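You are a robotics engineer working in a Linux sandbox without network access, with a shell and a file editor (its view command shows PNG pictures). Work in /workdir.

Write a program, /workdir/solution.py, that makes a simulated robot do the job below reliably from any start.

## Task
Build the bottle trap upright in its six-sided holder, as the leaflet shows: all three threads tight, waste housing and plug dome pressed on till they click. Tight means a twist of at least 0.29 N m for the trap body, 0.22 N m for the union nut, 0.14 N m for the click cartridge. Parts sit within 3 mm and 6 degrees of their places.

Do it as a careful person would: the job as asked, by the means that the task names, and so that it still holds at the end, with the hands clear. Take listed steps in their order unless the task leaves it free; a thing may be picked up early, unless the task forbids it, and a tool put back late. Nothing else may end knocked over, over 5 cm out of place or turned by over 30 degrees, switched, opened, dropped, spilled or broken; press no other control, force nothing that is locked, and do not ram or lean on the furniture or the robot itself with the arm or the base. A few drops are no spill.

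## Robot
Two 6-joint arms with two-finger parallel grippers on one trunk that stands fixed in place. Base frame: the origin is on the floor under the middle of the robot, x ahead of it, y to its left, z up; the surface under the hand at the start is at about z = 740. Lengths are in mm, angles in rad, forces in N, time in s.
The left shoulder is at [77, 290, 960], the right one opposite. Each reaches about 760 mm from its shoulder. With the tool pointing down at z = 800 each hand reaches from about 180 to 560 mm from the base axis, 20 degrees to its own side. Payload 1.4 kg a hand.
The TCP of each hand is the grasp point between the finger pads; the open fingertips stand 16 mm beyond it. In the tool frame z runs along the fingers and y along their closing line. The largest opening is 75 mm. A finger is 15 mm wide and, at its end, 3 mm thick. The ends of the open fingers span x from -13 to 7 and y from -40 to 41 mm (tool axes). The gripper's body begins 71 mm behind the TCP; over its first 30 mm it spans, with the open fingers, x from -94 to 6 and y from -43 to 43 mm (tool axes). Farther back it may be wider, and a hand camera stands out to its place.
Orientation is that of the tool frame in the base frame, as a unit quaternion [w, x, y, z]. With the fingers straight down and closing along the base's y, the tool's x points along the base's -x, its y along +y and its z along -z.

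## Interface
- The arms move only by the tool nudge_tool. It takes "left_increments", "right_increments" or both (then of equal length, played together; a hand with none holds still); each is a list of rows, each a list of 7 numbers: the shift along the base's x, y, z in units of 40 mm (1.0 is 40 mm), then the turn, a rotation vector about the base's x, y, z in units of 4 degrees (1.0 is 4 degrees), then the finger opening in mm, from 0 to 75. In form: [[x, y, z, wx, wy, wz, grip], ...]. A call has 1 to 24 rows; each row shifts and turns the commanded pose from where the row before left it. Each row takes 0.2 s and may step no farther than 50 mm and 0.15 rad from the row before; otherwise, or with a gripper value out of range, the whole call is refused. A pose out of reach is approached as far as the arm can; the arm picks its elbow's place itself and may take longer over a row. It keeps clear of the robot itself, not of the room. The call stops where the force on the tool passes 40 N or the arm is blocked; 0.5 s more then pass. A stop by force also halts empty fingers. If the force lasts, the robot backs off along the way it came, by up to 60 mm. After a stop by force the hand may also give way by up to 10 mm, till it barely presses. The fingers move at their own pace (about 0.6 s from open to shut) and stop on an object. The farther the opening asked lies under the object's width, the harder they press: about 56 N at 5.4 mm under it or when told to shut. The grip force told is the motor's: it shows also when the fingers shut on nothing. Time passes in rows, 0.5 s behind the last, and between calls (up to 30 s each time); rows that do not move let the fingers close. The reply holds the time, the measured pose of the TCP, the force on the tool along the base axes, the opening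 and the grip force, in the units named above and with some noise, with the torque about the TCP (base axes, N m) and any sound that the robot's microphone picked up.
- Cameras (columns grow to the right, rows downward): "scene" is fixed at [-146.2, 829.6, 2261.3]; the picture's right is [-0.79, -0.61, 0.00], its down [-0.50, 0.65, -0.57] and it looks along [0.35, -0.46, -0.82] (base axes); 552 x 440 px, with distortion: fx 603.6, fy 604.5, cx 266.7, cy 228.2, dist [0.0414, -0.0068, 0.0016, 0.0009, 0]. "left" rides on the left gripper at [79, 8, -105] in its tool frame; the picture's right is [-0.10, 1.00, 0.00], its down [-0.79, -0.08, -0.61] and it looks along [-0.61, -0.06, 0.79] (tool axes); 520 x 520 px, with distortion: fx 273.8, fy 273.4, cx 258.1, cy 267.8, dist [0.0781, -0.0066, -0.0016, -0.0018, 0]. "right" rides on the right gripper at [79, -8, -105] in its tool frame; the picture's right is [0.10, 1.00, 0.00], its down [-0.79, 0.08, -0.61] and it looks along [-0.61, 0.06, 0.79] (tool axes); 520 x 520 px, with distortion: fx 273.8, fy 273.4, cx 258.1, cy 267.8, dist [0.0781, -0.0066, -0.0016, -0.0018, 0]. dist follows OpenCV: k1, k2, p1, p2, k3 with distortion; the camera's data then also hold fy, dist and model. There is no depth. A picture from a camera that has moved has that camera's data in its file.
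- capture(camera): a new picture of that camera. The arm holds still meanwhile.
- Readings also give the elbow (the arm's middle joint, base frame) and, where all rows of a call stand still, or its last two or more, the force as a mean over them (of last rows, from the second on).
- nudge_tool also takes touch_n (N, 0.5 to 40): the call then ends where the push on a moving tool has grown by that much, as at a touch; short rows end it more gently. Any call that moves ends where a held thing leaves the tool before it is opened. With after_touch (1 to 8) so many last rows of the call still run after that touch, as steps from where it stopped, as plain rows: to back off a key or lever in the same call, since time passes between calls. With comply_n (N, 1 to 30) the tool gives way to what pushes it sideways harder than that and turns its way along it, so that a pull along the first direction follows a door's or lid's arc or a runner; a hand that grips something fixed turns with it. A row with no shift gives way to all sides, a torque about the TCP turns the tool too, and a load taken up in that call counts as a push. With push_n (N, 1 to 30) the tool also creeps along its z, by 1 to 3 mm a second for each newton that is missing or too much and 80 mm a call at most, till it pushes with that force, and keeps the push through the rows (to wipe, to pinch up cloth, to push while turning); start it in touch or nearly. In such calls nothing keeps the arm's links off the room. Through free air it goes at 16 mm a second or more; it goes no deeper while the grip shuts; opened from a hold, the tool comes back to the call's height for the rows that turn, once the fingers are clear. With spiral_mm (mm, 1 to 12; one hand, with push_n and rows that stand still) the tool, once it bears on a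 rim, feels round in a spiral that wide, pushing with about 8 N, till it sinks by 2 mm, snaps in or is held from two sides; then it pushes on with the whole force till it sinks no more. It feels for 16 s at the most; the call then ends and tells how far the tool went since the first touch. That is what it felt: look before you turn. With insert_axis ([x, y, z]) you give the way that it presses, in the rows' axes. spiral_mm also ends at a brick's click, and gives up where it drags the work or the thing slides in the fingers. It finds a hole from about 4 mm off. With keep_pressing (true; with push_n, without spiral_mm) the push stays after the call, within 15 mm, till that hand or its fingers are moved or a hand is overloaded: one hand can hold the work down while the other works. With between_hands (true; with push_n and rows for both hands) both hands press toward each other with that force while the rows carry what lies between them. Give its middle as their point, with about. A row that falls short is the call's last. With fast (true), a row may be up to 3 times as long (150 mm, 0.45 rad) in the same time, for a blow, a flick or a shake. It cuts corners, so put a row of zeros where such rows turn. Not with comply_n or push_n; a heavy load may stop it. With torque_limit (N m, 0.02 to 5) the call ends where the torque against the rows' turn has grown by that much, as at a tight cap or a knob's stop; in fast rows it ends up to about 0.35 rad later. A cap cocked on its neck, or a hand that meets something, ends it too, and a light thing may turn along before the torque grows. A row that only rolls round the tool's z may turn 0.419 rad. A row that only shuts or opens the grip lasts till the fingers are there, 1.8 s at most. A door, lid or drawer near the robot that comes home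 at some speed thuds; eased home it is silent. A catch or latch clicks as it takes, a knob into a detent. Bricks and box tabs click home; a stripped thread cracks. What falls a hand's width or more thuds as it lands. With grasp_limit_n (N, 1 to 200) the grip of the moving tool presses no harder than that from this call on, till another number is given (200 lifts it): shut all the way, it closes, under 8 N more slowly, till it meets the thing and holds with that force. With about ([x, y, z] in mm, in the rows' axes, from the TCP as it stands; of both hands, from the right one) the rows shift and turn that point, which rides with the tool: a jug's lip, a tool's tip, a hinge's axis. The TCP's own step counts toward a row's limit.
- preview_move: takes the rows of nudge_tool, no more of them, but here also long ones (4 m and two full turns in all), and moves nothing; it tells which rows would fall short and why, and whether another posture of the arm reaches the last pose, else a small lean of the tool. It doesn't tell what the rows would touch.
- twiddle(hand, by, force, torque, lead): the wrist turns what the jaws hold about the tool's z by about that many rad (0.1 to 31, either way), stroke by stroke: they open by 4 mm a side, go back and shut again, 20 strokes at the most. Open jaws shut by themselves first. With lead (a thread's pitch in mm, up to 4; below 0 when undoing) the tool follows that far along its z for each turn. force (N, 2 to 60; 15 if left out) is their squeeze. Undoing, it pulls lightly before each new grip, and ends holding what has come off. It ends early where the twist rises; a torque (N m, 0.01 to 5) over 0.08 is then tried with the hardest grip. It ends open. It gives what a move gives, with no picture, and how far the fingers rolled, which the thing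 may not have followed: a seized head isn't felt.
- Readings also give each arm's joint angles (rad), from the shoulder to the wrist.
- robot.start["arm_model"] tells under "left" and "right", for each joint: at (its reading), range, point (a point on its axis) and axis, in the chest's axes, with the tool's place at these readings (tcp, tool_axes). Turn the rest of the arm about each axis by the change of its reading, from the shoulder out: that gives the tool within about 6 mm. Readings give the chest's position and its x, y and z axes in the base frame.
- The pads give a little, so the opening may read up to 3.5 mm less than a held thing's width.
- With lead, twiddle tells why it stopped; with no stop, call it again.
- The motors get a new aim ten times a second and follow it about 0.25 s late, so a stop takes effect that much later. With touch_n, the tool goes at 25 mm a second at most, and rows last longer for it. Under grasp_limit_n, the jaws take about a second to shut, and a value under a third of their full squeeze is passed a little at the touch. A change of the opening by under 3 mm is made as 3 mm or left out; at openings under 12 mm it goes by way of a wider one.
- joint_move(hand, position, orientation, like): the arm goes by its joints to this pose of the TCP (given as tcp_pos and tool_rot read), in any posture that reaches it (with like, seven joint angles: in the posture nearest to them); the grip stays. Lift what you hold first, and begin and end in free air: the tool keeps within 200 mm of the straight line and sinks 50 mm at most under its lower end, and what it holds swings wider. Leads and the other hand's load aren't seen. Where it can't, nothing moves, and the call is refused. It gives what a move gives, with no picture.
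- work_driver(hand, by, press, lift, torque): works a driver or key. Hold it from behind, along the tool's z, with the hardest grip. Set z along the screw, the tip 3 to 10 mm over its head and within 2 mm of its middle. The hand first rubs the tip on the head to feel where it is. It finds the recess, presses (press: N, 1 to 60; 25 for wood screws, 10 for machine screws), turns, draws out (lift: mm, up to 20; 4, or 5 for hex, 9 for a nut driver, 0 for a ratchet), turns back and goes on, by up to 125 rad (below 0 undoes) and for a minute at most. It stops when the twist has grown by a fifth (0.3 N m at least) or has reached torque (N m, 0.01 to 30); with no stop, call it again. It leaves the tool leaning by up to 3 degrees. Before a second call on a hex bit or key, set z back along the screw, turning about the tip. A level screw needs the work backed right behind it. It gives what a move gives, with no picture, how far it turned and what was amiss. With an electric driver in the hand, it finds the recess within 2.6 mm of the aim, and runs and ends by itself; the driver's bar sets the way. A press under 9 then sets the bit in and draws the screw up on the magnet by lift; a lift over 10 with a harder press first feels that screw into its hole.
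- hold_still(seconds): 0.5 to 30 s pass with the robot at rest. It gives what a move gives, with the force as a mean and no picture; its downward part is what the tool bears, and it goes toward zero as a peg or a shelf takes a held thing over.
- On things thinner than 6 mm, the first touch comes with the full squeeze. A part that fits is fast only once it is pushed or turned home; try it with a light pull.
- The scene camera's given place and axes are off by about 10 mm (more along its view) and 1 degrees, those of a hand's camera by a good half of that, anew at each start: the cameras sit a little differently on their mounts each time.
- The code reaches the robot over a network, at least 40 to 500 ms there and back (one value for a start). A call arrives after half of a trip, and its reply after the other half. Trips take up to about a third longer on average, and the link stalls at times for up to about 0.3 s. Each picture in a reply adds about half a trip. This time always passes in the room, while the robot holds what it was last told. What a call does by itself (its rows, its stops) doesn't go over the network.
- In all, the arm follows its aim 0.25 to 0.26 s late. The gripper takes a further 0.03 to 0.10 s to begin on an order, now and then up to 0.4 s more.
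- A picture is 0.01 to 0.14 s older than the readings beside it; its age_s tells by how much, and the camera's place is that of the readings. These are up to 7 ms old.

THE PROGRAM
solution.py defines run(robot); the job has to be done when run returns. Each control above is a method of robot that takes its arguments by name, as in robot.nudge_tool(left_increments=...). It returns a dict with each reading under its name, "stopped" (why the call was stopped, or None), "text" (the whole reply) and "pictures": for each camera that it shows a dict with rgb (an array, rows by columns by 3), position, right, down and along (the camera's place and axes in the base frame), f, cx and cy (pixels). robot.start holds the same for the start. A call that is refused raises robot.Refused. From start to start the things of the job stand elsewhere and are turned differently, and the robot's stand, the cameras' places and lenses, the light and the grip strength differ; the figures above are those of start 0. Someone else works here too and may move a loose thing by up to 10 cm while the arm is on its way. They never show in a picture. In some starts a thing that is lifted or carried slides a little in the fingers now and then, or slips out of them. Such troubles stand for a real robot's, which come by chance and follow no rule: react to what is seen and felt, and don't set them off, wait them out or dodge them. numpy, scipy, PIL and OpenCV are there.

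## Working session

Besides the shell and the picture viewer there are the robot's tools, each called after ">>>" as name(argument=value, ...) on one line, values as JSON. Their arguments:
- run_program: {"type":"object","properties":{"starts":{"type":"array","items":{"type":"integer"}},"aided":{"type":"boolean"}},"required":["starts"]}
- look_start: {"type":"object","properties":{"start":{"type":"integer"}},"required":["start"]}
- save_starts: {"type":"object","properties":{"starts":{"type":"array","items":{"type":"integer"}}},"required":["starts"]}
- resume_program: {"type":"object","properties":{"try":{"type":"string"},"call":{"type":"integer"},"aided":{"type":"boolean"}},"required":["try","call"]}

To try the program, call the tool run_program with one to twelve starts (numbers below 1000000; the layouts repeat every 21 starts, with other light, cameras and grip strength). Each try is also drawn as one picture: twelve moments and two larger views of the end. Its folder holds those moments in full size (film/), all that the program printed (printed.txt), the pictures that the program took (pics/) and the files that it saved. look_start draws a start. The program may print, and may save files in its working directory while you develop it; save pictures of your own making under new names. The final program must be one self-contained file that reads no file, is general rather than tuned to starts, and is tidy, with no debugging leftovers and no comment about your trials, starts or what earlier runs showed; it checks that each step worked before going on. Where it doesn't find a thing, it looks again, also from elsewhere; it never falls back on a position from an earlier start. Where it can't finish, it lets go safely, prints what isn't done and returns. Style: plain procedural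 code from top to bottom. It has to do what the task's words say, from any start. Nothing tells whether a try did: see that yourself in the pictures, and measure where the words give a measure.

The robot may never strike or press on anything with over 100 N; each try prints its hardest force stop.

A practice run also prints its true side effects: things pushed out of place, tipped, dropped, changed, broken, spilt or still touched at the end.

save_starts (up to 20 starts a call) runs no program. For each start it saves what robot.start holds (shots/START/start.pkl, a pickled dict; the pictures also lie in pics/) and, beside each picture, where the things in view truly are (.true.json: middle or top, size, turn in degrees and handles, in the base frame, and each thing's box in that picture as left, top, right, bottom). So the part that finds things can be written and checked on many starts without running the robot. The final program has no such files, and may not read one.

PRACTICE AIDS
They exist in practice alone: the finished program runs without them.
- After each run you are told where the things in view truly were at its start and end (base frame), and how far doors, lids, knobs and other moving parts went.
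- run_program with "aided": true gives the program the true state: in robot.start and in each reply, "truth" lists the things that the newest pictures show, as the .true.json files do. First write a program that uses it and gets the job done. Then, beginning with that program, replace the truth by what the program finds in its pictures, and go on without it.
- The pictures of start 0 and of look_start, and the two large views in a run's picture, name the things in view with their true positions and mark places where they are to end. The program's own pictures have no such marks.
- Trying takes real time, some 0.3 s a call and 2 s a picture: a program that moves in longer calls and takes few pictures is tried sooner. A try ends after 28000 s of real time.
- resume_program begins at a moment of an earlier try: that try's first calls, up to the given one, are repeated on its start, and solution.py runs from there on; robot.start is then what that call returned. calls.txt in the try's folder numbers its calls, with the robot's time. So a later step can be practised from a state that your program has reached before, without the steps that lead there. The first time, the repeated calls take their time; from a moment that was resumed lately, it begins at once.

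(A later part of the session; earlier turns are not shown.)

```bash
cd /workdir/dev && cat src/66_find.py src/70_grasp.py
```

```text
# How each paint differs from the table's, as logarithms of red over green and of green over blue.
PAINTS = {"table": (0, 0), "plain": (0.13, -0.09), "wood": (0.4, 0.32), "red": (1.1, 0.29), "blue": (-0.4, -0.68), "brass": (0.41, 1.26)}
# What gives a part away, as paint_spots takes it. The tube mirrors the table, but its mouth is dark.
PATCHES = {"plain": ("plain", 22, 17, 52, 9), "seal": ("black", 12, 27.5, 42, 3), "tube": ("black", 98, 5, 24, 4), "washer": ("blue", 14, 18, 36, 2),
           "gasket": ("red", 6, 25, 42, 2), "cartridge": ("brass", 14, 6, 32, 2)}


def shows(view, points):
    """Which points of space are in a picture's free part."""
    return in_sight(view, pixels(view, points)) & ((points - view.pose[0]) @ view.pose[1][:, 2] > 20)


def table_grid(cell):
    x, y = np.meshgrid(np.arange(-360, 381, cell), np.arange(-600, 601, cell), indexing="ij")
    return place(S.fixed["holder"], np.dstack([x, y, 0 * x]))


def paint(view, name):
    """Where a picture shows one of the paints, or black."""
    if not hasattr(view, "paints"):
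        logs = np.log(cv2.GaussianBlur(view.rgb.astype(np.float32), (0, 0), 1) + 6)
        spots = table_grid(15)[6:-14, 6:-6].reshape(-1, 3)
        spots = spots[shows(view, spots)]
        logs -= np.median(sample(logs, pixels(view, spots)) if len(spots) > 20 else logs[:200].reshape(-1, 3), 0)
        view.paints = cdist((logs[..., :2] - logs[..., 1:]).reshape(-1, 2), list(PAINTS.values())).argmin(1).reshape(view.hidden.shape)
        view.black = logs.mean(2) < -1.15
    return np.float32(view.black if name == "black" else view.paints == list(PAINTS).index(name))


def leaflet_outline(eye):
    """The leaflet's lower edge and the lower ends of its sides."""
    slope = ry(LEAFLET_LEAN)[:, 2]
    foot = [([0, y, 0], [0, 1, 0]) for y in np.linspace(-LEAFLET_HALF, LEAFLET_HALF, 30)]
    sides = [(up * slope + [0, y, 0], slope) for y in (-LEAFLET_HALF, LEAFLET_HALF) for up in np.arange(4, 70, 4)]
    return [np.array(column, float) for column in zip(*foot, *sides)]


def find_leaflet(views):
    """Finds the leaflet by where it covers the table."""
    start = S.fixed["leaflet"]
    line = place(start, [[20, y, 20] for y in range(-300, 301, 50)])
    views = sorted(views, key=lambda view: -shows(view, line).sum())[:8]
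    masks = [SimpleNamespace(**{**vars(view), "edges": {}, "planes": cv2.GaussianBlur(np.dstack([40 * paint(view, "table")] * 3), (0, 0), 1.2)})
             for view in views]
    guesses = [(start[0], start[1] @ rz(a * DEG)) for a in sorted(range(-20, 21, 4), key=abs)]
    S.fixed["leaflet"] = locate(masks, leaflet_outline, guesses, spread_in(start[1], [30, 75, 0.5], [0.1, 0.1, 3])).pose


def past_leaflet(view, points):
    """Which points the leaflet doesn't cover, seen from a camera."""
    page = invert(compose(S.fixed["leaflet"], (np.zeros(3), ry(LEAFLET_LEAN))))
    eye, points = place(page, view.pose[0]), place(page, points)
    crossing = eye + (points - eye) * (eye[0] / np.minimum(eye[0] - points[..., :1], -1e-6))
    return (points[..., 0] < 0) | (np.abs(crossing[..., 1]) > LEAFLET_HALF + 5)


def paint_spots(views, colour, height, radius, clear, count):
    """The places at a height over the table where the pictures agree on a ring of paint with none at the distance clear round it."""
    cell = 5
    grid = table_grid(cell) + height * UP
    total, weights = 0, 0.1
    for view in views:
        sight = view.pose[0] - grid
        weight = shows(view, grid) * past_leaflet(view, grid) * (sight[..., 2] / norm(sight)) ** 2 * (300 / np.maximum(norm(sight), 250)) ** 2
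        total, weights = total + weight * sample(paint(view, colour), pixels(view, grid)), weights + weight
    plan = cv2.GaussianBlur(np.float32(total / weights), (0, 0), 0.6)
    cells = np.dstack(np.indices(plan.shape)[::-1])
    ring, round_it = ([sample(plan, cells + r / cell * level(a)[:2]) for a in np.arange(12) * np.pi / 6] for r in (radius, clear))
    page = place(invert(S.fixed["leaflet"]), grid)
    free = (page[..., 0] < -5) | (np.abs(page[..., 1]) > LEAFLET_HALF + 15)
    scores = (free * (np.mean(ring, 0) - np.percentile(round_it, 75, 0))).ravel()
    grid, paints = grid.reshape(-1, 3), (free * plan ** 3).ravel() + 1e-9
    spots = [grid[k] for k in peaks(scores, grid, 0.9 * clear, count) if scores[k] > max(0.25 * scores.max(), 0.05)]
    for _ in range(3):
        spots = [np.average(grid, 0, paints * (norm(grid - spot) < 0.9 * clear)) for spot in spots]
    return spots


def rest_poses(name, fallen):
    """The ways in which a part may rest on the table: lists of its turns, and its middle's height."""
    part, yaws = PARTS[name], np.arange(0, 360, 15) * DEG
    turns = yaws[:4] if name == "cup" else yaws if name == "body" else [0]
    upright = [([rz(yaw) @ rx(flip) for yaw in turns], part.height / 2) for flip in (0, np.pi)]
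    lying = [([rz(yaw) @ rx(np.pi / 2 + part.slope) @ rz(roll) for yaw in yaws], part.lying) for roll in ((-0.25, np.pi + 0.25) if name == "body" else (0,))]
    if not fallen:
        return lying if name in ("body", "cartridge") else upright[:1]
    return upright[:1 if name in ("seal", "tube", "gasket") else 2] * (name != "cartridge") + lying * (part.height > 15)


def ground_under(spot):
    """The height of the table, the rack's rails or the wooden plates at a spot."""
    tops = [TABLE + middle[2] + half[2] for name, blocks in FIXED_BLOCKS.items() for middle, half in blocks[:2]
            if (np.abs(place(invert(S.fixed[name]), spot) - middle)[:2] < np.add(half[:2], 3)).all()]
    return max([TABLE] + tops)


def best_views(views, spot, radius):
    """The few nearest pictures that show all of a spot from above."""
    ring = spot + radius * np.array([level(a) for a in np.arange(6)] + [UP])
    merits = [(shows(view, ring) & past_leaflet(view, ring)).mean() ** 3 * (view.pose[0] - spot)[2] / max(norm(view.pose[0] - spot), 200) ** 2
              for view in views]
    return [views[k] for k in np.argsort(merits)[::-1][:3] if merits[k] > 0.4 * max(merits)]


def fit_resting(views, name, spot, turns, height):
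    """Fits a part that rests in one of some turns with its middle near a spot."""
    part = PARTS[name]
    middle = np.array([*spot[:2], ground_under(spot) + height])
    views = best_views(views, middle, part.radius)
    if not views:
        return SimpleNamespace(score=0)
    lies, perched = not standing((0, turns[0] * np.sign(turns[0][2, 2]))), name == "cartridge"
    spread = spread_in(np.eye(3), [7, 7, 5 if perched else 2], [7 if perched else 2] * 2 + [8] if lies else [0.5, 0.5, 8 if len(turns) > 1 else 0.01])
    outline = part_outline(name, anchor=part.height / 2, spacing=4)
    fit = locate(views, outline, [(middle, R) for R in turns], spread)
    alone = [fit_pose([view], outline, fit.pose, [2] * 3 + [DEG] * 3, (3, 1.5)) for view in views]
    fit.score = np.average([own.support for own in alone], weights=[own.count + 1 for own in alone]) - 0.005 * fit.strayed
    fit.pose = place(fit.pose, -part.height / 2 * UP), fit.pose[1]
    return fit


def find_parts(views, names, fallen=False):
    """Finds parts in pictures of the table, the clearest first, away from those that are known; gives the names of those not found."""
    finds, spots = [], {}
    for name in names:
        part = PARTS[name]
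        for turns, height in rest_poses(name, fallen):
            key = PATCHES.get(name, PATCHES["plain"]) if name != "tube" or height > part.radius else PATCHES["plain"]
            if key not in spots:
                spots[key] = paint_spots(views, *key)
            for spot in spots[key]:
                if all(norm((spot - centre_of(other, pose))[:2]) > 15 for other, pose in S.places.items() if other not in names):
                    finds.append((fit_resting(views, name, spot, turns, height), name))
    missing, taken = list(names), []
    for fit, name in sorted(finds, key=lambda find: -find[0].score):
        if name in missing and fit.score > 0.35:
            middle, colour = centre_of(name, fit.pose), PATCHES.get(name, PATCHES["plain"])[0]
            if all(norm((middle - at)[:2]) > 35 for at, its_colour in taken if its_colour == colour):
                S.places[name] = fit.pose
                missing.remove(name)
                taken.append((middle, colour))
    S.finds = finds
    return missing
# ---------------------------------------------------------------- choosing grasps

PAD = np.array([-2.0, 0.0, 8.0])  # the point of the finger pads that is put on a part's axis


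def grasp(name, zone, heading, tilt):
    """The tool's pose in a part's frame."""
    R = tool(heading, tilt)
    pad = PAD + [0, 0, 2 * (name == "cartridge")]
    dip = max((R @ (pad - corner))[2] for corner in FINGER[2:5] * [1, 0, 1])
    _, height, aside = PARTS[name].grips[zone]
    return np.array([0, 0, height + dip]) - R @ pad + aside * R[:, 1], R


def opening_for(name, zone):
    return min(PARTS[name].grips[zone][0] + 18, 75)


def standing(pose):
    return pose[1][2, 2] > 0.9


def centre_of(name, pose):
    return place(pose, PARTS[name].height / 2 * UP)


def backed(pose, distance=50.0):
    """The pose from which the hand comes in to this one."""
    return pose[0] - distance * unit(pose[1][:, 2] - 0.4 * UP), pose[1]


def grasps(name, pose):
    """Ways to hold a part that rests at this pose: (zone, heading, tilt) in its own frame."""
    if standing(pose):
        headings = np.arange(0, 360, 15) * DEG
        zones = [zone for zone, grip in enumerate(PARTS[name].grips) if zone == 0 or grip[2]]
        return [(zone, heading, tilt * DEG) for zone in zones for heading in headings for tilt in (0, 12, 22, 30, 37, 43, 48, 52, 56, 61)]
    below = bearing(-pose[1][2])
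    return [(zone, below + slope * DEG + (tilt < 0) * np.pi, tilt * DEG) for zone in range(len(PARTS[name].grips))
            for slope in (0, -12, 12, -24, 24) for tilt in (*range(42, 143, 6), *range(-138, -37, 6))]


def merit(hand, pose, balls, nearest, least=0.8):
    """How comfortably a hand gets to a pose and away again; zero where it can't."""
    ease = min(slack(hand, pose), 0.3)
    if ease < 0.03 or slack(hand, backed(pose)) < 0.03:
        return 0.0
    room = min(nearest(arm_balls(hand, at, balls)) for at in (pose, backed(pose, 20), backed(pose)))
    return 0.0 if room < least else (ease / 0.3) ** 0.5 * (min(room, 4) / 4) ** 0.3 * (1 - 0.8 * abs(pose[1][2, 1]))


def pick_options(name, pose):
    """The grasps that can be made on a resting part, the best first: (merit, hand, (zone, heading, tilt))."""
    nearest, itself = surroundings(obstacles([name])), surroundings(part_blocks(name, (np.zeros(3), np.eye(3))), False)
    options = []
    for hand in SIDE:
        for zone, (width, _, aside) in enumerate(PARTS[name].grips):
            balls, shut = hand_balls(hand, opening_for(name, zone)), hand_balls(hand, width + 3)
            for way in (way for way in grasps(name, pose) if way[0] == zone):
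                hold = grasp(name, *way)
                at = compose(pose, hold)
                worth = merit(hand, at, balls, nearest)
                if worth and (aside or itself(np.c_[place(hold, shut[:, :3]), shut[:, 3]]) > 0):
                    straight = 0.7 + 0.3 * np.cos(bearing(at[1][:, 1]) - bearing(at[0] - shoulder(hand)) - np.pi / 2)
                    options.append((worth * straight, hand, way))
    return sorted(options, reverse=True)


def seat_pose(name, yaw=0.0, above=0.0):
    return compose(S.fixed["holder"], ([0, 0, PARTS[name].seat + above], rz(yaw)))


def rise(name):
    """How far above its seat a part is clear of those before it."""
    before = list(PARTS)[:list(PARTS).index(name)]
    return max([HOLDER_TOP] + [PARTS[other].seat + PARTS[other].height for other in before]) - PARTS[name].seat


def seat_chooser(name):
    """A function that tells, for a grasp, how well the part can be brought to its seat and by which turn: (merit, yaw)."""
    nearest, known = surroundings(obstacles([name, "holder"] if name == "cup" else [name])), {}

    def best_turn(hand, way):
        zone, heading, tilt = way
        width, _, aside = PARTS[name].grips[zone]
        if zone and not aside or not 0 <= tilt < 92 * DEG:
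            return 0.0, 0.0
        hold, balls = grasp(name, *way), hand_balls(hand, width + 10)
        outward = bearing(S.fixed["holder"][0] - shoulder(hand)) - bearing(S.fixed["holder"][1][:, 0]) - heading
        best = 0.0, 0.0
        for yaw in np.arange(6) * 60 * DEG if name == "cup" else outward + np.array([0, -20, 20, -45, 45, -70, 70]) * DEG:
            worth = merit(hand, compose(seat_pose(name, yaw, PARTS[name].let_go + 3), hold), balls, nearest)
            if worth and slack(hand, compose(seat_pose(name, yaw, rise(name) + 25), hold)) > 0.05:
                lean = 1 - 0.5 * abs(tilt - (12 if aside else 30) * DEG)
                best = max(best, (worth * lean * (0.55 + 0.45 * np.cos(yaw - outward)), yaw))
        return best

    def choose(hand, way):
        key = hand, way[0], way[2], round(wrap(way[1], 60 * DEG), 2) if name == "cup" else 0
        if key not in known:
            known[key] = way[1], *best_turn(hand, way)
        heading, worth, yaw = known[key]
        return worth, yaw + heading - way[1]
    return choose


def plan_direct(name, options):
    """The best of some grasps for taking a part straight to its seat: (merit, hand, way, yaw)."""
    choose = seat_chooser(name)
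    return max(((worth * at_seat, hand, way, yaw) for worth, hand, way in options for at_seat, yaw in [choose(hand, way)]), default=(0,))


def laid_down(name, pose, spot, yaw):
    """A resting part's pose when it is turned about the upright and put on the bare table at a spot."""
    R = pose[1]
    if standing(pose):
        return np.array([*spot, TABLE]), rz(yaw) @ swing(R[:, 2], UP) @ R
    R = rz(yaw) @ swing(R[:, 2], unit(R[:, 2] * [1, 1, name == "body"])) @ R
    return np.array([*spot, TABLE + PARTS[name].lying]) - PARTS[name].height / 2 * R[:, 2], R


def plan_move(name, pose, options):
    """The best way to put a part where it can be taken better: (merit, hand, way, new pose)."""
    blocks = obstacles([name])
    nearest, clear, choose = surroundings(blocks), surroundings(blocks, False), seat_chooser(name)
    size = np.hypot(PARTS[name].radius, PARTS[name].height / 2 * (not standing(pose)))
    spots = [(x, y) for x in range(240, 580, 40) for y in range(-480, 481, 40) if clear(np.array([[x, y, TABLE + 15, size]])) > 25]
    flat = laid_down(name, pose, spots[0], 0)
    finals = [(choose(hand, way)[0], hand, way) for hand in SIDE for way in grasps(name, flat)
              if standing(pose) or abs((flat[1] @ grasp(name, *way)[1])[2, 1]) < 0.1]
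    finals = [final for final in finals if final[0] > 0.5 * max(finals)[0]] or options
    random, balls, best = np.random.default_rng(0), {}, (0,)

    def worth_at(staged, option):
        worth, hand, way = option
        if (hand, way[0]) not in balls:
            balls[hand, way[0]] = hand_balls(hand, opening_for(name, way[0]))
        return worth * merit(hand, compose(staged, grasp(name, *way)), balls[hand, way[0]], nearest)

    for _ in range(2500):
        staged = laid_down(name, pose, spots[random.integers(len(spots))], random.uniform(-np.pi, np.pi))
        first = options[int(random.random() ** 2 * len(options))]
        now = worth_at(staged, first)
        if now * (max(finals)[0] + 0.02) > best[0]:
            later = max(worth_at(staged, finals[k]) for k in random.integers(len(finals), size=6))
            roomy = min(clear(np.array([[*centre_of(name, staged), size]])), 70) / 70
            near = np.exp(-((norm((centre_of(name, staged) - shoulder(first[1]))[:2]) - 370) / 200) ** 2)
            best = max(best, (now * (later + 0.02 * near) * roomy, *first[1:], staged), key=lambda plan: plan[0])
    return best
```

```bash
cd /workdir/dev && cat src/75_handle.py src/80_press.py src/85_screw.py xcommon.py
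```

```text
# ---------------------------------------------------------------- taking and bringing parts

def spread_in(axes, shifts, turns):
    """The covariance of a pose that may stray by so much along and about some axes."""
    both = np.kron(np.eye(2), axes)
    return both @ np.diag(np.r_[shifts, np.array(turns) * DEG] ** 2) @ both.T


def steer(hand, goal, step=5.0):
    """Goes straight to a pose, allowing for how far the tool now trails its command."""
    (at, R), command = here(hand), aim(hand)
    return go_straight(hand, (command[0] + goal[0] - at, goal[1] @ R.T @ command[1]), step)


def settle(hand, goal, within=(0.5, 0.5, 0.8), tries=6):
    """Corrects the command till the readings say that the tool is at the goal."""
    for _ in range(tries):
        (at, R), command = here(hand), aim(hand)
        if norm((goal[0] - at) / within) < 1:
            break
        follow(hand, [(command[0] + 0.6 * (goal[0] - at), turn(0.4 * turn_vector(goal[1] @ R.T)) @ command[1])])


def see_resting(view, name, pose, within):
    """Finds a part on the table near a pose."""
    turns = [0.3, 0.3, 8 if name == "cup" else 0.01] if standing(pose) else [3, 3, 8]
    angles = (0, -20, 20, -10, 10, 30) if within > 4 and (name == "cup" or not standing(pose)) else (0,)
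    anchor = PARTS[name].height / 2
    guesses = [(centre_of(name, pose), rz(a * DEG) @ pose[1]) for a in angles]
    fit = locate([view], part_outline(name, anchor=anchor), guesses, spread_in(np.eye(3), [within / 2, within / 2, 2], turns))
    fit.pose = place(fit.pose, -anchor * UP), fit.pose[1]
    return fit


def slid_guesses(pose, tool_pose, angles):
    """A held part's pose when it has swung between the finger pads by each of some angles."""
    pivot = place(tool_pose, PAD)
    return [(pivot + R @ (pose[0] - pivot), R @ pose[1]) for R in (turn(a * DEG * tool_pose[1][:, 1]) for a in angles)]


def see_held(view, name):
    """Finds a part between the fingers: where it should be, unless it clearly has slid."""
    pose, outline = compose(view.tool, S.hold[view.hand]), part_outline(name)
    loose = 3 if PARTS[name].grips[0][2] else 0.3
    kept = locate([view], outline, [pose], spread_in(view.tool[1], [1, loose / 3, 1], [loose / 2] * 3))
    slid = locate([view], outline, slid_guesses(pose, view.tool, (0, -7, 7)), spread_in(view.tool[1], [5, loose, 5], [loose, 5, loose]))
    return slid if slid.support > kept.support + 0.08 else kept


def top_of(name):
    return PARTS[name].height if name in PARTS else HOLDER_TOP


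def tower():
    return [("holder", S.fixed["holder"])] + [(name, S.places[name]) for name in S.built]


def register(view, others):
    """Corrects a picture's camera by where it shows the tower, past other parts; gives the correction."""
    firm = [entry for entry in tower() if entry[0] not in ("tube", "washer", "cartridge", *dict(others))]
    top = place(firm[-1][1], top_of(firm[-1][0]) * UP)

    def outline(eye):
        curves = []
        for name, at in firm[-4:]:
            screens = [entry for entry in {**dict(tower()[1:]), **dict(others)}.items() if entry[0] != name]
            points, tangents = part_outline(name, screens, at, spacing=4)(place(invert(at), eye + top))
            curves.append((place(at, points) - top, tangents @ at[1].T))
        return [np.vstack(c) for c in zip(*curves)]

    fit = locate([view], outline, [(top, np.eye(3))], spread_in(np.eye(3), [3] * 3, [0.4] * 3))
    shift = top - fit.pose[0] if fit.support > 0.35 and fit.count > 20 else np.zeros(3)
    view.pose, view.tool = (view.pose[0] + shift, view.pose[1]), (view.tool[0] + shift, view.tool[1])
    return shift


def see_in_tower(views, name, guesses, anchor, others, spread):
    """Finds a part at the tower; the spread is that of the point at the height anchor on its axis."""
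    screens = [entry for entry in {**dict(tower()[1:]), **dict(others)}.items() if entry[0] != name]
    outline = part_outline(name, screens, guesses[0], anchor)
    fit = locate(views, outline, [(place(pose, anchor * UP), pose[1]) for pose in guesses], spread)
    fit.point, fit.pose = fit.pose[0], (place(fit.pose, -anchor * UP), fit.pose[1])
    return fit


def upright_spread(name, shift, lean):
    return spread_in(np.eye(3), [shift] * 3, [lean, lean, 3 if name in ("holder", "cup", "body") else 0.01])


def watch(hand, target, worker):
    """Takes a hand to where its camera sees a target from the side of the other hand, which goes through the worker poses."""
    other = OTHER[hand]
    its_balls = np.vstack([arm_balls(other, pose, hand_balls(other, 75)) for pose in worker])
    its_sight = bearing(target - place(worker[0], mount(other)[0]))
    nearest, balls, choices = surroundings(obstacles()), hand_balls(hand, S.gap[hand]), []
    for heading in np.arange(0, 360, 10) * DEG:
        for distance, tilt in ((190, 52), (220, 52), (220, 64), (260, 52), (260, 64), (320, 52), (320, 64), (400, 52)):
            pose = viewpoint(hand, target, tool(heading, tilt * DEG), distance, (0, -0.3))
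            if slack(hand, pose) > 0.08:
                own = arm_balls(hand, pose, balls)
                sight = np.linspace(place(pose, mount(hand)[0]), target, 12)[:-3]
                if apart(own, its_balls) > 30 and nearest(own) > 20 and apart(np.c_[sight, 0 * sight[:, 0]], its_balls) > 10:
                    choices.append((abs(np.sin(heading - its_sight)) / distance * min(slack(hand, pose), 0.3) ** 0.2, pose))
    for _, pose in sorted(choices, key=lambda choice: -choice[0])[:3]:
        if find_way(hand, inverse(hand, S.command[hand], True), motor_joints(hand, pose)):
            travel(hand, pose)
            return True
    return False


def look_at_tower(hand, watched, others):
    """Pictures of the tower from a hand and from the other one, if it watches, and how the first had to be corrected."""
    views = [look(hand)] + [look(OTHER[hand]) for _ in range(watched)]
    for view in views[1:]:
        hide_hand(view, hand, S.fixed["holder"][0])
    return views, [register(view, others) for view in views][0]


def line_up(name, hand, yaw, watched):
    """Measures how the held part stands over the one that it goes on.

    Gives the tool's pose at which the part's foot is level with that one's top, and true over it.
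    """
    mate = PARTS[name].mate
    base, carried, goal = dict(tower())[mate], None, None
    for trial in range(4):
        pose = compose(here(hand), carried or S.hold[hand])
        views, shift = look_at_tower(hand, watched, [(name, pose)])
        pose = pose if carried else (pose[0] + shift, pose[1])
        loose = mate in ("tube", "cartridge") and not carried
        lower = see_in_tower(views, mate, [base], top_of(mate), [(name, pose)], upright_spread(mate, *((2.5, 2) if loose else (0.8, 0.5))))
        if carried:
            upper = see_in_tower(views, name, [pose], 0, [(mate, lower.pose)], upright_spread(name, 1, 0.7))
        else:
            upper = see_in_tower(views, name, slid_guesses(pose, views[0].tool, (0, -5, 5)), 0, [(mate, lower.pose)],
                                 spread_in(views[0].tool[1], [5, 2, 5], [1, 3, 1]))
        if min(lower.least, upper.least) < 0.25:
            raise Trouble(f"the {name} doesn't show over the {mate}")
        base, carried, before = lower.pose, compose(invert(here(hand)), upper.pose), goal
        R = base[1] @ rz(yaw) if name == "cup" else swing(upper.pose[1][:, 2], base[1][:, 2] if mate == "tube" else UP) @ upper.pose[1]
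        goal = compose((lower.point, R), invert(carried))
        if before and norm(place(goal, carried[0]) - place(before, carried[0])) < 0.7:
            break
        above = goal[0] + (10 - trial) * R[:, 2], goal[1]
        steer(hand, above)
        settle(hand, above, (1, 1, 2))
    return goal, R[:, 2]


def lower(hand, start, axis, depth, free=0.0):
    """Lowers the tool along an axis, steering it for the first free mm; gives how far it got."""
    done, sag = 0.0, (aim(hand)[0] - here(hand)[0]) @ axis
    top = aim(hand)[0] @ axis + (start[0] - here(hand)[0]) @ axis
    while done < depth + 2.5:
        at, R = aim(hand)
        miss = start[0] - here(hand)[0]
        aside = 0.6 * (miss - (miss @ axis) * axis) * (done <= free)
        done += 5 if free + 6 < done < depth - 8 or done < free - 8 else 2.5
        reply = follow(hand, [(at + aside + (top - done - at @ axis) * axis, R)])
        if (here(hand)[0] - aim(hand)[0]) @ axis + sag > 3.8 or reply["stopped"]:
            break
    return (start[0] - here(hand)[0]) @ axis
# ---------------------------------------------------------------- pressing

STIFFNESS = np.array([370, 370, 370, 16, 16, 16.0])  # of the joints, in N m per rad


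def jacobian(hand, q):
    """How the finger pads shift and turn with each joint."""
    before = forward(hand, q)
    after = [forward(hand, q + nudge) for nudge in 1e-4 * np.eye(6)]
    return np.array([np.r_[place(pose, PAD) - place(before, PAD), turn_vector(pose[1] @ before[1].T)] for pose in after]).T / 1e-4


def press(hand, most):
    """Pushes the held part straight down, harder and harder till it clicks, and eases off; tells whether it clicked.

    The soft joints are wound up for each force, so that the tool neither slides nor tips.
    """
    goal, rest = here(hand), inverse(hand, S.read[hand], loose=True)
    J, weight, errors = jacobian(hand, rest), weight_torques(hand, rest), S.errors[hand]
    per_newton, trim, clicked, resting = J[2] / 1000, np.zeros(6), False, S.read[hand][0][2]

    def wind_up(force):
        torques = force * per_newton
        return forward(hand, rest + trim - torques / STIFFNESS + joint_errors(weight, errors) - joint_errors(weight + torques, errors))

    for force in np.arange(3.0, 2 * most, 2.0):
        reply = send(hand, [wind_up(force)])
        felt = reply[hand + "_contact_force"][2]
        pose = real_pose(hand, inverse(hand, S.read[hand], loose=True), errors, weight + felt * per_newton)
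        miss = np.r_[(place(goal, PAD) - place(pose, PAD)) * [1, 1, 0], turn_vector(goal[1] @ pose[1].T)]
        trim += 0.5 * np.linalg.solve(J, miss)
        clicked = "snap" in reply["text"] or "click" in reply["text"]
        if clicked or reply["stopped"] or felt > most:
            break
    for share in np.arange(0.85, -0.1, -0.15):
        if S.read[hand][0][2] > resting + 1 or reply["stopped"]:
            S.command[hand] = S.read[hand]
            break
        trim *= 0.7
        reply = send(hand, [wind_up(max(share, 0) * force)])
    return clicked
# ---------------------------------------------------------------- screwing

# For each thread: its pitch, its turns, and the torque reading that it is tightened to, well over what is asked.
THREADS = {"body": (3.0, 2, 0.7), "nut": (3.0, 2, 0.65), "cartridge": (1.25, 4, 0.45)}


def close_in(hand, pose, others=()):
    """Takes the open hand to a pose at the tower, guided by its camera; gives how far off the arm is there."""
    travel(hand, backed(pose, 40))
    shift = -register(look(hand), others)
    go_straight(hand, (pose[0] + shift, pose[1]), 8)
    shift = -register(look(hand), others)
    settle(hand, (pose[0] + shift, pose[1]))
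    return shift


def brace(hand):
    """Holds the housing by its neck, from the side, so that it can't turn along."""
    foot, R = S.places["housing"][0], None
    for aside in np.arange(50, -11, -5) * DEG:
        R = tool(bearing(foot - shoulder(hand)) - SIDE[hand] * aside, 90 * DEG)
        pose = foot - 2 * UP - 11 * R[:, 2], R
        if min(slack(hand, pose), slack(hand, backed(pose, 40))) > 0.12:
            break
    S.grip[hand] = 70.0
    close_in(hand, pose)
    set_grip(hand, 0, grasp_limit_n=200)
    if abs(S.gap[hand] - 41) > 4:
        raise Trouble("the housing isn't held by its neck")


def let_loose(hand, opening):
    """Takes the strain off the arm, opens the fingers and draws them back."""
    go_straight(hand, here(hand))
    set_grip(hand, opening)
    go_straight(hand, backed(aim(hand)), 10)


def stroke_pose(name, foot, heading, tilt):
    return compose((foot, np.eye(3)), grasp(name, 0, heading, tilt))


def plan_strokes(name, foot, hand):
    """The lean and the first and last heading for long strokes round a part."""
    nearest, plans = surroundings(obstacles([name])), []
    balls = hand_balls(hand, opening_for(name, 0))
    its_balls = arm_balls(OTHER[hand], here(OTHER[hand]), hand_balls(OTHER[hand], 70))
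    for tilt in (0, 12, 22, 30, 37, 45, 52, 60, 68, 76):
        run = 0
        for heading in bearing(foot - shoulder(hand)) + np.arange(-110, 111, 5) * DEG:
            pose = stroke_pose(name, foot, heading, tilt * DEG)
            own = arm_balls(hand, pose, balls)
            fine = min(slack(hand, pose), slack(hand, backed(pose, 40)) + 0.04) > 0.1 and nearest(own) > -0.5 and apart(own, its_balls) > 6
            run = run + 1 if fine else 0
            plans.append((min(run, 25) + 0.05 * run - 0.15 * abs(tilt - 22), tilt * DEG, heading, run - 1))
    _, tilt, first, steps = max(plans)
    if steps < 5:
        raise Trouble(f"no room to turn the {name}")
    spare = max(steps - 24, 0) * 2.5 * DEG
    return tilt, first - spare, first - steps * 5 * DEG + spare


def screw(name, hand):
    """Turns a part down its thread, stroke by stroke, till the twist shows that it is tight."""
    pitch, turns, tight = THREADS[name]
    foot, width = S.places[name][0], PARTS[name].grips[0][0]
    tilt, first, last = plan_strokes(name, foot, hand)
    S.grip[hand] = opening = min(width + 14, 75)
    foot = foot + close_in(hand, stroke_pose(name, foot, first, tilt))
    foot, turned_by, twist = foot + aim(hand)[0] - here(hand)[0], 0.0, 0.0

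    def turn_to(heading, step, **options):
        start = bearing(-aim(hand)[1][:, 0])
        angles = start + np.linspace(0, wrap(heading - start), int(abs(wrap(heading - start)) / (step * DEG)) + 2)[1:]
        sunk = np.minimum(turned_by + np.maximum(start - angles, 0), turns * 2 * np.pi) * pitch / (2 * np.pi)
        reply = follow(hand, [stroke_pose(name, foot - depth * UP, angle, tilt) for angle, depth in zip(angles, sunk)], **options)
        return reply, wrap(start - bearing(-aim(hand)[1][:, 0]))

    while twist < tight:
        if turned_by > (turns + 1.5) * 2 * np.pi:
            let_loose(hand, opening)
            raise Trouble(f"the {name} doesn't get tight")
        set_grip(hand, 0, grasp_limit_n=200)
        if abs(S.gap[hand] - width + 1) > 4:
            let_loose(hand, opening)
            raise Trouble(f"the {name} isn't between the fingers")
        near_end = turned_by + first - last > (turns - 0.25) * 2 * np.pi
        reply, angle = turn_to(last, 2.5 if near_end else 5, torque_limit=0.35 * tight)
        turned_by += angle
        while twist < tight and wrap(bearing(-aim(hand)[1][:, 0]) - last) > 0.5 * DEG:
            reply, angle = turn_to(bearing(-aim(hand)[1][:, 0]) - 1.5 * DEG, 2)
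            turned_by, twist = turned_by + angle, reply[hand + "_torque"][2]
        if twist < tight:
            set_grip(hand, opening)
            turn_to(first, 6.5)
    let_loose(hand, opening)
    return turned_by
import pickle, time
SHORT={'trap cup':'cup','cup seal':'seal','trap body':'body','dip tube':'tube','cone washer':'washer','union nut':'nut','waste housing':'housing','basin gasket':'gasket','waste strainer':'strainer','click cartridge':'cartridge','plug dome':'dome'}
TRUTH={}
class Spy:
    def __init__(s,r,n=0): s.r=r; s.start=r.start; s.take(r.start); s.n=n
    def take(s,reply):
        for t in reply.get('truth') or []:
            if t['name'] in SHORT: TRUTH[SHORT[t['name']]]=t
        return reply
    def __getattr__(s,n):
        def call(**k):
            s.n+=1; return s.take(getattr(s.r,n)(**k))
        return call
def checkpoint(**more):
    save_state('state_%d.pkl'%S.robot.n,**more); print('CHECKPOINT',S.robot.n,'t',S.reply['time'])
def restore(robot,run,n):
    more=resume(robot,run,'state_%d.pkl'%n); S.robot.n=n; return more
def snap(cam,c=None,r=50,tag=''):
    v=look(cam); c=v.tool[0] if c is None else np.array(c,float); k=len(SHOTS); SHOTS.append((v,k)); v.marks=[]; v.snap=(c,r,tag); return v
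def truth_places():
    for n,t in TRUTH.items():
        S.places[n]=(np.array([*t['centre'][:2],max(t['foot_top_z'][0],740) if n!='cartridge' else 715.]),np.eye(3))
def save_state(f='state.pkl',**more):
    pickle.dump(({k:v for k,v in vars(S).items() if k not in('robot',)},TRUTH,more),open(f,'wb'))
def truth_pose(n,t):
    c=np.array(t['centre'],float); R=rz(t['yaw']*DEG)
    if t['tilt']>45:
        if n=='body': R=R@rx(np.pi/2+.04)@rz(-0.25); return c-R@[8.5,0,36]+[0,0,0],R
        R=R@rx(np.pi/2); return c-R@[0,0,29],R
    if n=='cup': R=R@rz(np.pi/6)
    return np.array([*c[:2],t['foot_top_z'][0]]),R
def truth_places(shift=np.zeros(3)):
    for n,t in TRUTH.items(): p=truth_pose(n,t); S.places[n]=(p[0]+shift,p[1])
np.set_printoptions(precision=2,suppress=True,linewidth=170)
exec(open('/workdir/dev/dbg.py').read())
SHOTS=[]
_locate=locate
def locate(views,outline,guesses,spread):
    f=_locate(views,outline,guesses,spread)
    for view in views:
        P=trace(view,outline,f.pose)[0]
        if not hasattr(view,'marks'): view.marks=[]; SHOTS.append((view,len(SHOTS)))
        view.marks.append((f.support,P))
    return f
_sit=see_in_tower
def see_in_tower(views,name,poses,anchor,*a):
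    f=_sit(views,name,poses,anchor,*a); print('   see',name,'%.2f(%.2f)/%d'%(f.support,f.least,f.count),'moved',f.point-place(poses[0],anchor*UP),'at',f.point-S.fixed['holder'][0],'lean',f.pose[1][:2,2]/DEG,'| truth',tr(name) if name in TRUTH else ''); return f
_reg=register
def register(view,others):
    s=_reg(view,others); print('   reg',view.hand,s,'%.2f/%d'%(view.marks[-1][0],len(view.marks[-1][1]))); view.marks=[]; return s
def dump_shots():
    for v,k in SHOTS:
        M=[m for m in v.marks if len(m[1])]
        if hasattr(v,'snap'):
            im=crop_draw(v,v.snap[0],v.snap[1],[m[1] for m in M],size=400); cv2.putText(im,'%d %s '%(k,v.snap[2]),(3,14),0,.5,(255,255,0),1); cv2.imwrite('s%03d.png'%k,im[...,::-1]); continue
        if len(M)>3: M=[max(M,key=lambda m:m[0])]
        if not M: cv2.imwrite('s%03d.png'%k,v.rgb[...,::-1]); continue
        P=np.vstack([m[1] for m in M]); c=(P.min(0)+P.max(0))/2
        im=crop_draw(v,c,max(norm(P-c).max()*1.1,35),[m[1] for m in M],size=400)
        cv2.putText(im,'%d %s '%(k,v.hand[0])+' '.join('%.2f'%m[0] for m in M),(3,14),0,.5,(255,255,0),1); cv2.imwrite('s%03d.png'%k,im[...,::-1])
def report(tag,hand):
    r=S.reply; print('%-10s'%tag,'t%.0f'%r['time'],'at',here(hand)[0],'lag',aim(hand)[0]-here(hand)[0],turn_vector(aim(hand)[1]@here(hand)[1].T)/DEG,'F',r[hand+'_contact_force'],'T',r[hand+'_torque'],'gap',r[hand+'_finger_gap'],r[hand+'_grasp_force'],r['stopped'] or '',extra_text(r))
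def extra_text(r): return ' | '.join(l for l in r['text'].split('\n') if not l.startswith(('left_','right_','time','chest','head pan','left joints allow','right joints allow')) and l.strip())
def resume(robot,run,f='state.pkl'):
    d,T,more=pickle.load(open(f'/workdir/runs/{run}/{f}','rb')); vars(S).update(d); TRUTH.update(T); S.robot=Spy(robot); note(robot.start if 'time' in robot.start and 'left_tcp_pos' in robot.start else S.reply); return more
def start_aided(robot):
    begin(Spy(robot)); S.built=[]; S.hold={}; truth_places()
    for h in SIDE: park(h)
    find_workplace([look('scene')]); truth_places()
    for h in SIDE: calibrate(h); park(h)
    c=np.array(TRUTH['seal']['centre']); truth_places(); print('holder',S.fixed['holder'][0],[S.errors[h][:6]/DEG for h in SIDE])
def x_pick(name,within=14,plan=None):
    for attempt in range(3):
        _,hand,way,yaw=plan or plan_direct(name,pick_options(name,S.places[name])); print('==',name,hand,way[0],np.array(way[1:])/DEG,_)
        hold=grasp(name,*way); pose=S.places[name]
        S.grip[hand]=opening_for(name,way[0]); travel(hand,backed(compose(pose,hold)))
        v=look(hand); f=see_resting(v,name,pose,within); print('seen',f.support,f.count,f.pose[0]-pose[0],turn_vector(f.pose[1]@pose[1].T)/DEG)
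        if f.support>0.35: break
        S.places[name]=truth_pose(name,TRUTH[name]); shift_by(hand,[0,0,20])
    pose=f.pose; goal=compose(pose,hold); go_straight(hand,backed(goal,30)); go_straight(hand,goal,10); report('at part',hand); settle(hand,goal); report('settled',hand)
    v=look(hand); f=see_resting(v,name,pose,3); print('seen',f.support,f.count,f.pose[0]-pose[0],turn_vector(f.pose[1]@pose[1].T)/DEG)
    goal=(compose(f.pose,hold)[0],goal[1]); settle(hand,goal); report('settled',hand)
    at=here(hand); S.hold[hand]=compose(invert(at),f.pose); print('hold err',S.hold[hand][0]-invert(hold)[0])
    S.hold[hand]=(S.hold[hand][0]*[1,0,1]+invert(hold)[0]*[0,1,0],invert(hold)[1])
    set_grip(hand,0,grasp_limit_n=PARTS[name].squeeze); report('closed',hand)
    del S.places[name]; shift_by(hand,[0,0,15],8); go_straight(hand,backed(aim(hand),40)); report('lifted',hand)
    v=look(hand); f=see_held(v,name); h=compose(invert(v.tool),f.pose); print('held',f.support,f.count,h[0]-S.hold[hand][0],turn_vector(h[1]@S.hold[hand][1].T)/DEG); S.hold[hand]=h
    S.load[hand]=part_balls(name,h)
    return hand,way,yaw
def x_hover(name,hand,yaw,gap=13):
    mate=PARTS[name].mate; top=(PARTS[mate].seat if mate in PARTS else 0)+top_of(mate)
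    above=max(rise(name),top-PARTS[name].seat)+gap; goal=compose(seat_pose(name,yaw,above),invert(S.hold[hand]))
    travel(hand,(goal[0]+[0,0,14],goal[1])); go_straight(hand,goal,5); report('hover',hand)
    print('watch',watch(OTHER[hand],S.fixed['holder'][0]+top*UP,[goal,(goal[0]-above*UP,goal[1]),backed((goal[0]-above*UP,goal[1]))]),here(OTHER[hand])[0])
def x_release(name,hand,way,yaw):
    if not PARTS[name].grips[0][2]: go_straight(hand,here(hand))
    set_grip(hand,opening_for(name,way[0]) if not PARTS[name].grips[0][2] else 14); S.load[hand]=np.zeros((0,4)); S.places[name]=seat_pose(name,yaw)
    if name not in S.built: S.built.append(name)
    go_straight(hand,backed(aim(hand)),10); x_check(name,hand)
def x_check(name,hand,within=5):
    views,_=look_at_tower(hand,True,[(name,S.places[name])]); f=see_in_tower(views,name,[S.places[name]],top_of(name)/2,[],upright_spread(name,within/2,2)); return f
def tr(n): t=TRUTH[n]; return '%s %s yaw %s tilt %s z %s'%(n,t['centre'][:2],t['yaw'],t['tilt'],t['foot_top_z'])
def x_screw(name,foot,pitch,limit,target,strokes=12,step=5):
    hand,tilt,hi,lo=plan_strokes(name,foot); print('strokes',hand,tilt/DEG,hi/DEG,lo/DEG); op=min(PARTS[name].grips[0][0]+14,75); S.grip[hand]=op
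    travel(hand,backed(stroke_pose(name,foot,hi,tilt),30)); v=look(hand)
    tower=[("holder", S.fixed["holder"])] + [(o, S.places[o] if o!=name else (foot,S.places[o][1])) for o in S.built]
    sh=-register(v,[(name,(foot,S.places[name][1]))]); print('shift',sh); foot=foot+sh*[1,1,0.5]
    g=stroke_pose(name,foot,hi,tilt); go_straight(hand,g,8); settle(hand,g); bias=aim(hand)[0]-here(hand)[0]; tot=0
    for k in range(strokes):
        set_grip(hand,0,grasp_limit_n=200); R0=here(hand)[1]; n=int((hi-lo)/(step*DEG))+1
        r=follow(hand,[stroke_pose(name,foot+bias-[0,0,1+pitch*(hi-a)/6.283],a,tilt) for a in np.linspace(hi,lo,n+1)[1:]],torque_limit=limit)
        t=-turn_vector(here(hand)[1]@R0.T)[2]; tot+=t; foot=foot-[0,0,pitch*t/6.283]
        snap(hand,None,60); print('stroke %.0f tot %.0f'%(t/DEG,tot/DEG),'T',r[hand+'_torque'],'F',r[hand+'_contact_force'],S.gap[hand],tr(name),'housing',TRUTH['housing']['yaw'],extra_text(r)[30:])
        a=bearing(-aim(hand)[1][:,0]) 
        if r['stopped']:
            checkpoint(hand=hand,tilt=tilt)
            for j in range(40):
                c=aim(hand); Q=rz(-1.5*DEG); r=follow(hand,[(foot+Q@(c[0]-foot),Q@c[1])]); print('  %.1f'%(-turn_vector(here(hand)[1]@R0.T)[2]/DEG),r[hand+'_torque'],S.gap[hand],extra_text(r))
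                if r[hand+'_torque'][2]>target or r['stopped'] or 'crack' in r['text']: break
            go_straight(hand,here(hand)); set_grip(hand,op); go_straight(hand,backed(aim(hand)),10); return hand
        set_grip(hand,op); follow(hand,[stroke_pose(name,foot+bias,b,tilt) for b in np.linspace(a,hi,int((hi-a)/0.12)+2)[1:]])
    return hand
def x_step(name,depth,free=0):
    hand,way,yaw=x_pick(name); print(tr(name)); x_hover(name,hand,yaw); checkpoint(hand=hand,way=way,yaw=yaw)
    goal,axis=line_up(name,hand,yaw,True); start=goal[0]+2*axis,goal[1]; steer(hand,start,3); settle(hand,start); checkpoint(hand=hand,way=way,yaw=yaw,goal=goal,axis=axis)
    S.xs=start,axis
    if depth:
        d=lower(hand,start,axis,depth+2,free+2)-2; report('down %.1f'%d,hand); look(hand); print(tr(name)); checkpoint(hand=hand,way=way,yaw=yaw,goal=goal,axis=axis)
    return hand,way,yaw
def x_creep(name,hand,start,axis,most,step=2,stop=3.5,every=4,others=()):
    for k in range(int(most/step)):
        at,R=aim(hand); miss=start[0]-here(hand)[0]; r=follow(hand,[(at+0.3*(miss-(miss@axis)*axis)*((here(hand)[0]-aim(hand)[0])@axis<3)-step*axis,R)])
        report('%.1f'%((start[0]-here(hand)[0])@axis-2),hand)
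        if k%every==every-1: snap(OTHER[hand],here(hand)[0],45); print(tr(name),*[tr(o) for o in others])
        if (here(hand)[0]-aim(hand)[0])@axis>stop or r['stopped'] or 'click' in r['text']: break
    snap(OTHER[hand],here(hand)[0],45); print(tr(name),*[tr(o) for o in others])
def x_press(name,hand,start,axis,most,step=1.5,fmax=30,every=4,others=()):
    for k in range(int(most/step)):
        at,R=aim(hand); miss=start[0]-here(hand)[0]; r=follow(hand,[(at+0.7*(miss-(miss@axis)*axis)-step*axis,R)])
        report('%.1f'%((start[0]-here(hand)[0])@axis-2),hand)
        if k%every==every-1: snap(OTHER[hand],here(hand)[0],45); print(tr(name),*[tr(o) for o in others])
        if r[hand+'_contact_force'][2]>fmax or r['stopped'] or 'click' in r['text']: break
    snap(OTHER[hand],here(hand)[0],45); print(tr(name),*[tr(o) for o in others])
_send=send; VERB=[0]
def send(hand,path,**o):
    r=_send(hand,path,**o)
    if VERB[0]:
        report('send',hand)
        if VERB[0]>1 and "torque_limit" in o: look(hand); print(*[tr(n) for n in VERB[1:]])
    return r

def x_stage(name):
    plan=plan_move(name,S.places[name],pick_options(name,S.places[name])); hand,way,staged=x_pick(name,plan=plan); print('staged',staged[0],staged[1][:,2])
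    goal=compose(staged,grasp(name,*way)); travel(hand,(goal[0]+40*UP,goal[1])); start=goal[0]+8*UP,goal[1]; go_straight(hand,start,8); settle(hand,start)
    print('lowered',lower(hand,start,UP,12,8)); go_straight(hand,here(hand)); set_grip(hand,opening_for(name,way[0])); S.load[hand]=np.zeros((0,4)); go_straight(hand,backed(aim(hand)),10)
    f=see_resting(look(hand),name,staged,14); print('seen',f.support,f.pose[0]-staged[0],tr(name)); S.places[name]=f.pose; checkpoint()
```

```bash
cd /workdir/dev && cat e6.py dv.py sv.py g1.py t4.py && cat t14.py && ls e*.py && cat e5.py | head -60
```

```text
def run(robot):
    t=time.process_time(); begin(Spy(robot))
    for h in SIDE: park(h)
    v=look('scene'); print('match',find_workplace([v]))
    views=[]
    for h in SIDE: views+=calibrate(h); park(h)
    before=dict(TRUTH); print('cpu',time.process_time()-t,S.reply['time'],S.robot.n)
    views+=look_round(views)
    for h in SIDE: park(h)
    look('scene')
    print('cpu',time.process_time()-t,S.reply['time'],S.robot.n,'holder',S.fixed['holder'][0],len(S.sightings),[n for n in before if norm(np.subtract(before[n]['centre'],TRUTH[n]['centre']))>5])
    checkpoint()
for _f in ('core','dbg'): exec(compile(open(f'/workdir/dev/{_f}.py').read(),f'/workdir/dev/{_f}.py','exec'))
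exec(open('dv.py').read())
import glob, json, time
SHORT={'trap cup':'cup','cup seal':'seal','trap body':'body','dip tube':'tube','cone washer':'washer','union nut':'nut','waste housing':'housing','basin gasket':'gasket','waste strainer':'strainer','click cartridge':'cartridge','plug dome':'dome'}
H={**{k:(520,100,0) for k in (2,4,9,10,11,14,15,19)},7:(520,50,0),**{k:(520,0,0) for k in (0,1,12,17)},6:(520,-50,0),8:(520,-100,0),18:(520,-100,0),5:(520,-300,0),13:(570,-150,0),**{k:(514.2,-228.6,-45) for k in (3,16,20)}}
def truth_pose(n,t):
    c=np.array(t['centre'],float); R=rz(t['yaw']*DEG)
    if t['tilt']>45:
        if n=='body': R=R@rx(np.pi/2+.04)@rz(-0.25); return c-R@[8.5,0,36]+[0,0,0],R
        R=R@rx(np.pi/2); return c-R@[0,0,29],R
    if n=='cup': R=R@rz(np.pi/6)
    return np.array([*c[:2],t['foot_top_z'][0]]),R
def load_survey(i):
    d=glob.glob(f'/workdir/runs/03[78]_start{i}')[0]
    st,T,more=pickle.load(open(glob.glob(d+'/state_*.pkl')[0],'rb')); vars(S).clear(); vars(S).update(st); S.gap={h:75. for h in SIDE}
    views=[]
    for f in sorted(glob.glob(d+'/pics/*.png')):
        if f.split('/')[-1].startswith('000_'): continue
        j=json.load(open(f[:-4]+'.json')); j['rgb']=cv2.imread(f)[...,::-1].copy(); cam=f[:-4].split('_')[-1]
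        views.append(make_view(j,cam if cam in SIDE else None))
    P=(np.array([*H[i%21][:2],740.]),rz(H[i%21][2]*DEG)); M=compose(S.fixed['holder'],invert(P))
    return views,{n:compose(M,truth_pose(n,t)) for n,t in T.items()},T
if __name__=='__main__':
    import sys
    views,TP,T=load_survey(int(sys.argv[1])); print(len(views),[v.hand and v.hand[0] for v in views])
    ims=[]
    for v in views[-17:-1]:
        im=v.rgb.copy()
        for n,p in TP.items():
            P=trace(v,part_outline(n),p)[1]
            for u in P[::3]: cv2.circle(im,tuple(int(x) for x in u),0,(255,0,255),-1)
        ims.append(im[:400,20:500])
    montage(ims,4,'a.png')
exec(open('dv.py').read()); exec(open('xcommon.py').read())
H={**{k:(520,100,0) for k in (2,4,9,10,11,14,15,19)},7:(520,50,0),**{k:(520,0,0) for k in (0,1,12,17)},6:(520,-50,0),8:(520,-100,0),18:(520,-100,0),5:(520,-300,0),13:(570,-150,0),**{k:(514.2,-228.6,-45) for k in (3,16,20)}}
def setup(i):
    begin(FakeRobot(load_start(i))); TRUTH.clear(); TRUTH.update({SHORT[k]:t for k,t in truth_of(i).items() if k in SHORT}); truth_places()
    P=(np.array([*H[i][:2],740.]),rz(H[i][2]*DEG)); S.fixed={'holder':P,'rack':(place(P,RACK_FROM_HOLDER),P[1]),'leaflet':(place(P,[200,0,0]),P[1])}
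if __name__=='__main__':
  for i in range(21):
    setup(i); out=[]; t=time.time()
    for n in PARTS:
        if n not in S.places: continue
        p=plan_direct(n,S.places[n])
        out.append('%s:%s%d'%(n[:4],p[1][0],round(p[2][2]/DEG)) if p else '%s:--(%d)'%(n[:4].upper(),len(pick_options(n,S.places[n]))))
        S.places[n]=seat_pose(n,-np.pi/2)
    print(i,*out,'%.1fs'%(time.time()-t))
import sys
exec(open('sv.py').read().split("if __name__")[0])
for i in map(int,sys.argv[1:]):
    views,TP,T=load_survey(i); t=time.time(); views=[v for v in views if v.hand]
    find_leaflet(views); t1=time.time(); miss=find_parts(views,list(PARTS)); out=[]
    for n in PARTS:
        c=centre_of(n,TP[n]); own=[f.score for f,m in S.finds if m==n and f.score and norm((centre_of(n,f.pose)-c)[:2])<12]
        rival=[f.score for f,m in S.finds if f.score and ((m==n)!=(norm((centre_of(m,f.pose)-c)[:2])<25))and(m==n or PATCHES.get(m)==PATCHES.get(n))]
        e=norm(centre_of(n,S.places[n])-c) if n in S.places else 999
        out.append('%s %.0f/%.0f%s'%(n[:3],100*max(own,default=0),100*max(rival,default=0),'' if e<7 else ' E%.0f'%e))
    b=np.arccos(np.clip(S.places['body'][1][:,2]@TP['body'][1][:,2],-1,1))/DEG,np.arccos(np.clip(S.places['body'][1][:,0]@TP['body'][1][:,0],-1,1))/DEG
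    print(i,'|'.join(out),'b%.0f,%.0f'%b,'c',S.places['cartridge'][1][:,2],'%.0f+%.0fs'%(t1-t,time.time()-t1),len(S.finds),flush=True)
exec(open('g1.py').read().split("if __name__")[0])
for i in range(21):
    setup(i); S.unseen=False; st=pickle.load(open(__import__('glob').glob(f'/workdir/runs/03[78]_start{i}/state_*.pkl')[0],'rb')); TRUTH.update(st[1]); truth_places(); del S.fixed['leaflet']; out=[]
    for n in PARTS:
        c=centre_of(n,S.places[n]); r=min(norm((c-shoulder(h))[:2]) for h in SIDE)
        if r>590 or r<230:
            o=pick_options(n,S.places[n]); qs=[(inverse(h,compose(S.places[n],grasp(n,*w)))[2],np.arccos(-compose(S.places[n],grasp(n,*w))[1][2,2])/DEG) for _,h,w in o]
            out.append('%s %.0f: '%(n[:4],r)+('q2 %.2f t%.0f'%max(qs) if qs else 'NONE'))
    print(i,' | '.join(out))
e1.py
e2.py
e3.py
e4.py
e5.py
e6.py
e7.py
edge.py
em1.py
def run(robot):
    try:
        m=restore(robot,'035_start19',949); name='dome'; S.places['cartridge']=seat_pose('cartridge')
        hand,way,yaw=x_step(name,0)
        x_creep(name,hand,*S.xs,16,1.5,3.0,3,['housing']); checkpoint(hand=hand,way=way,yaw=yaw)
        VERB[:]=[1]; print('clicked',press(hand,30)); VERB[0]=0; look(hand); print(tr(name),tr('cartridge'))
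        x_release(name,hand,way,yaw); checkpoint()
    finally: dump_shots()
```

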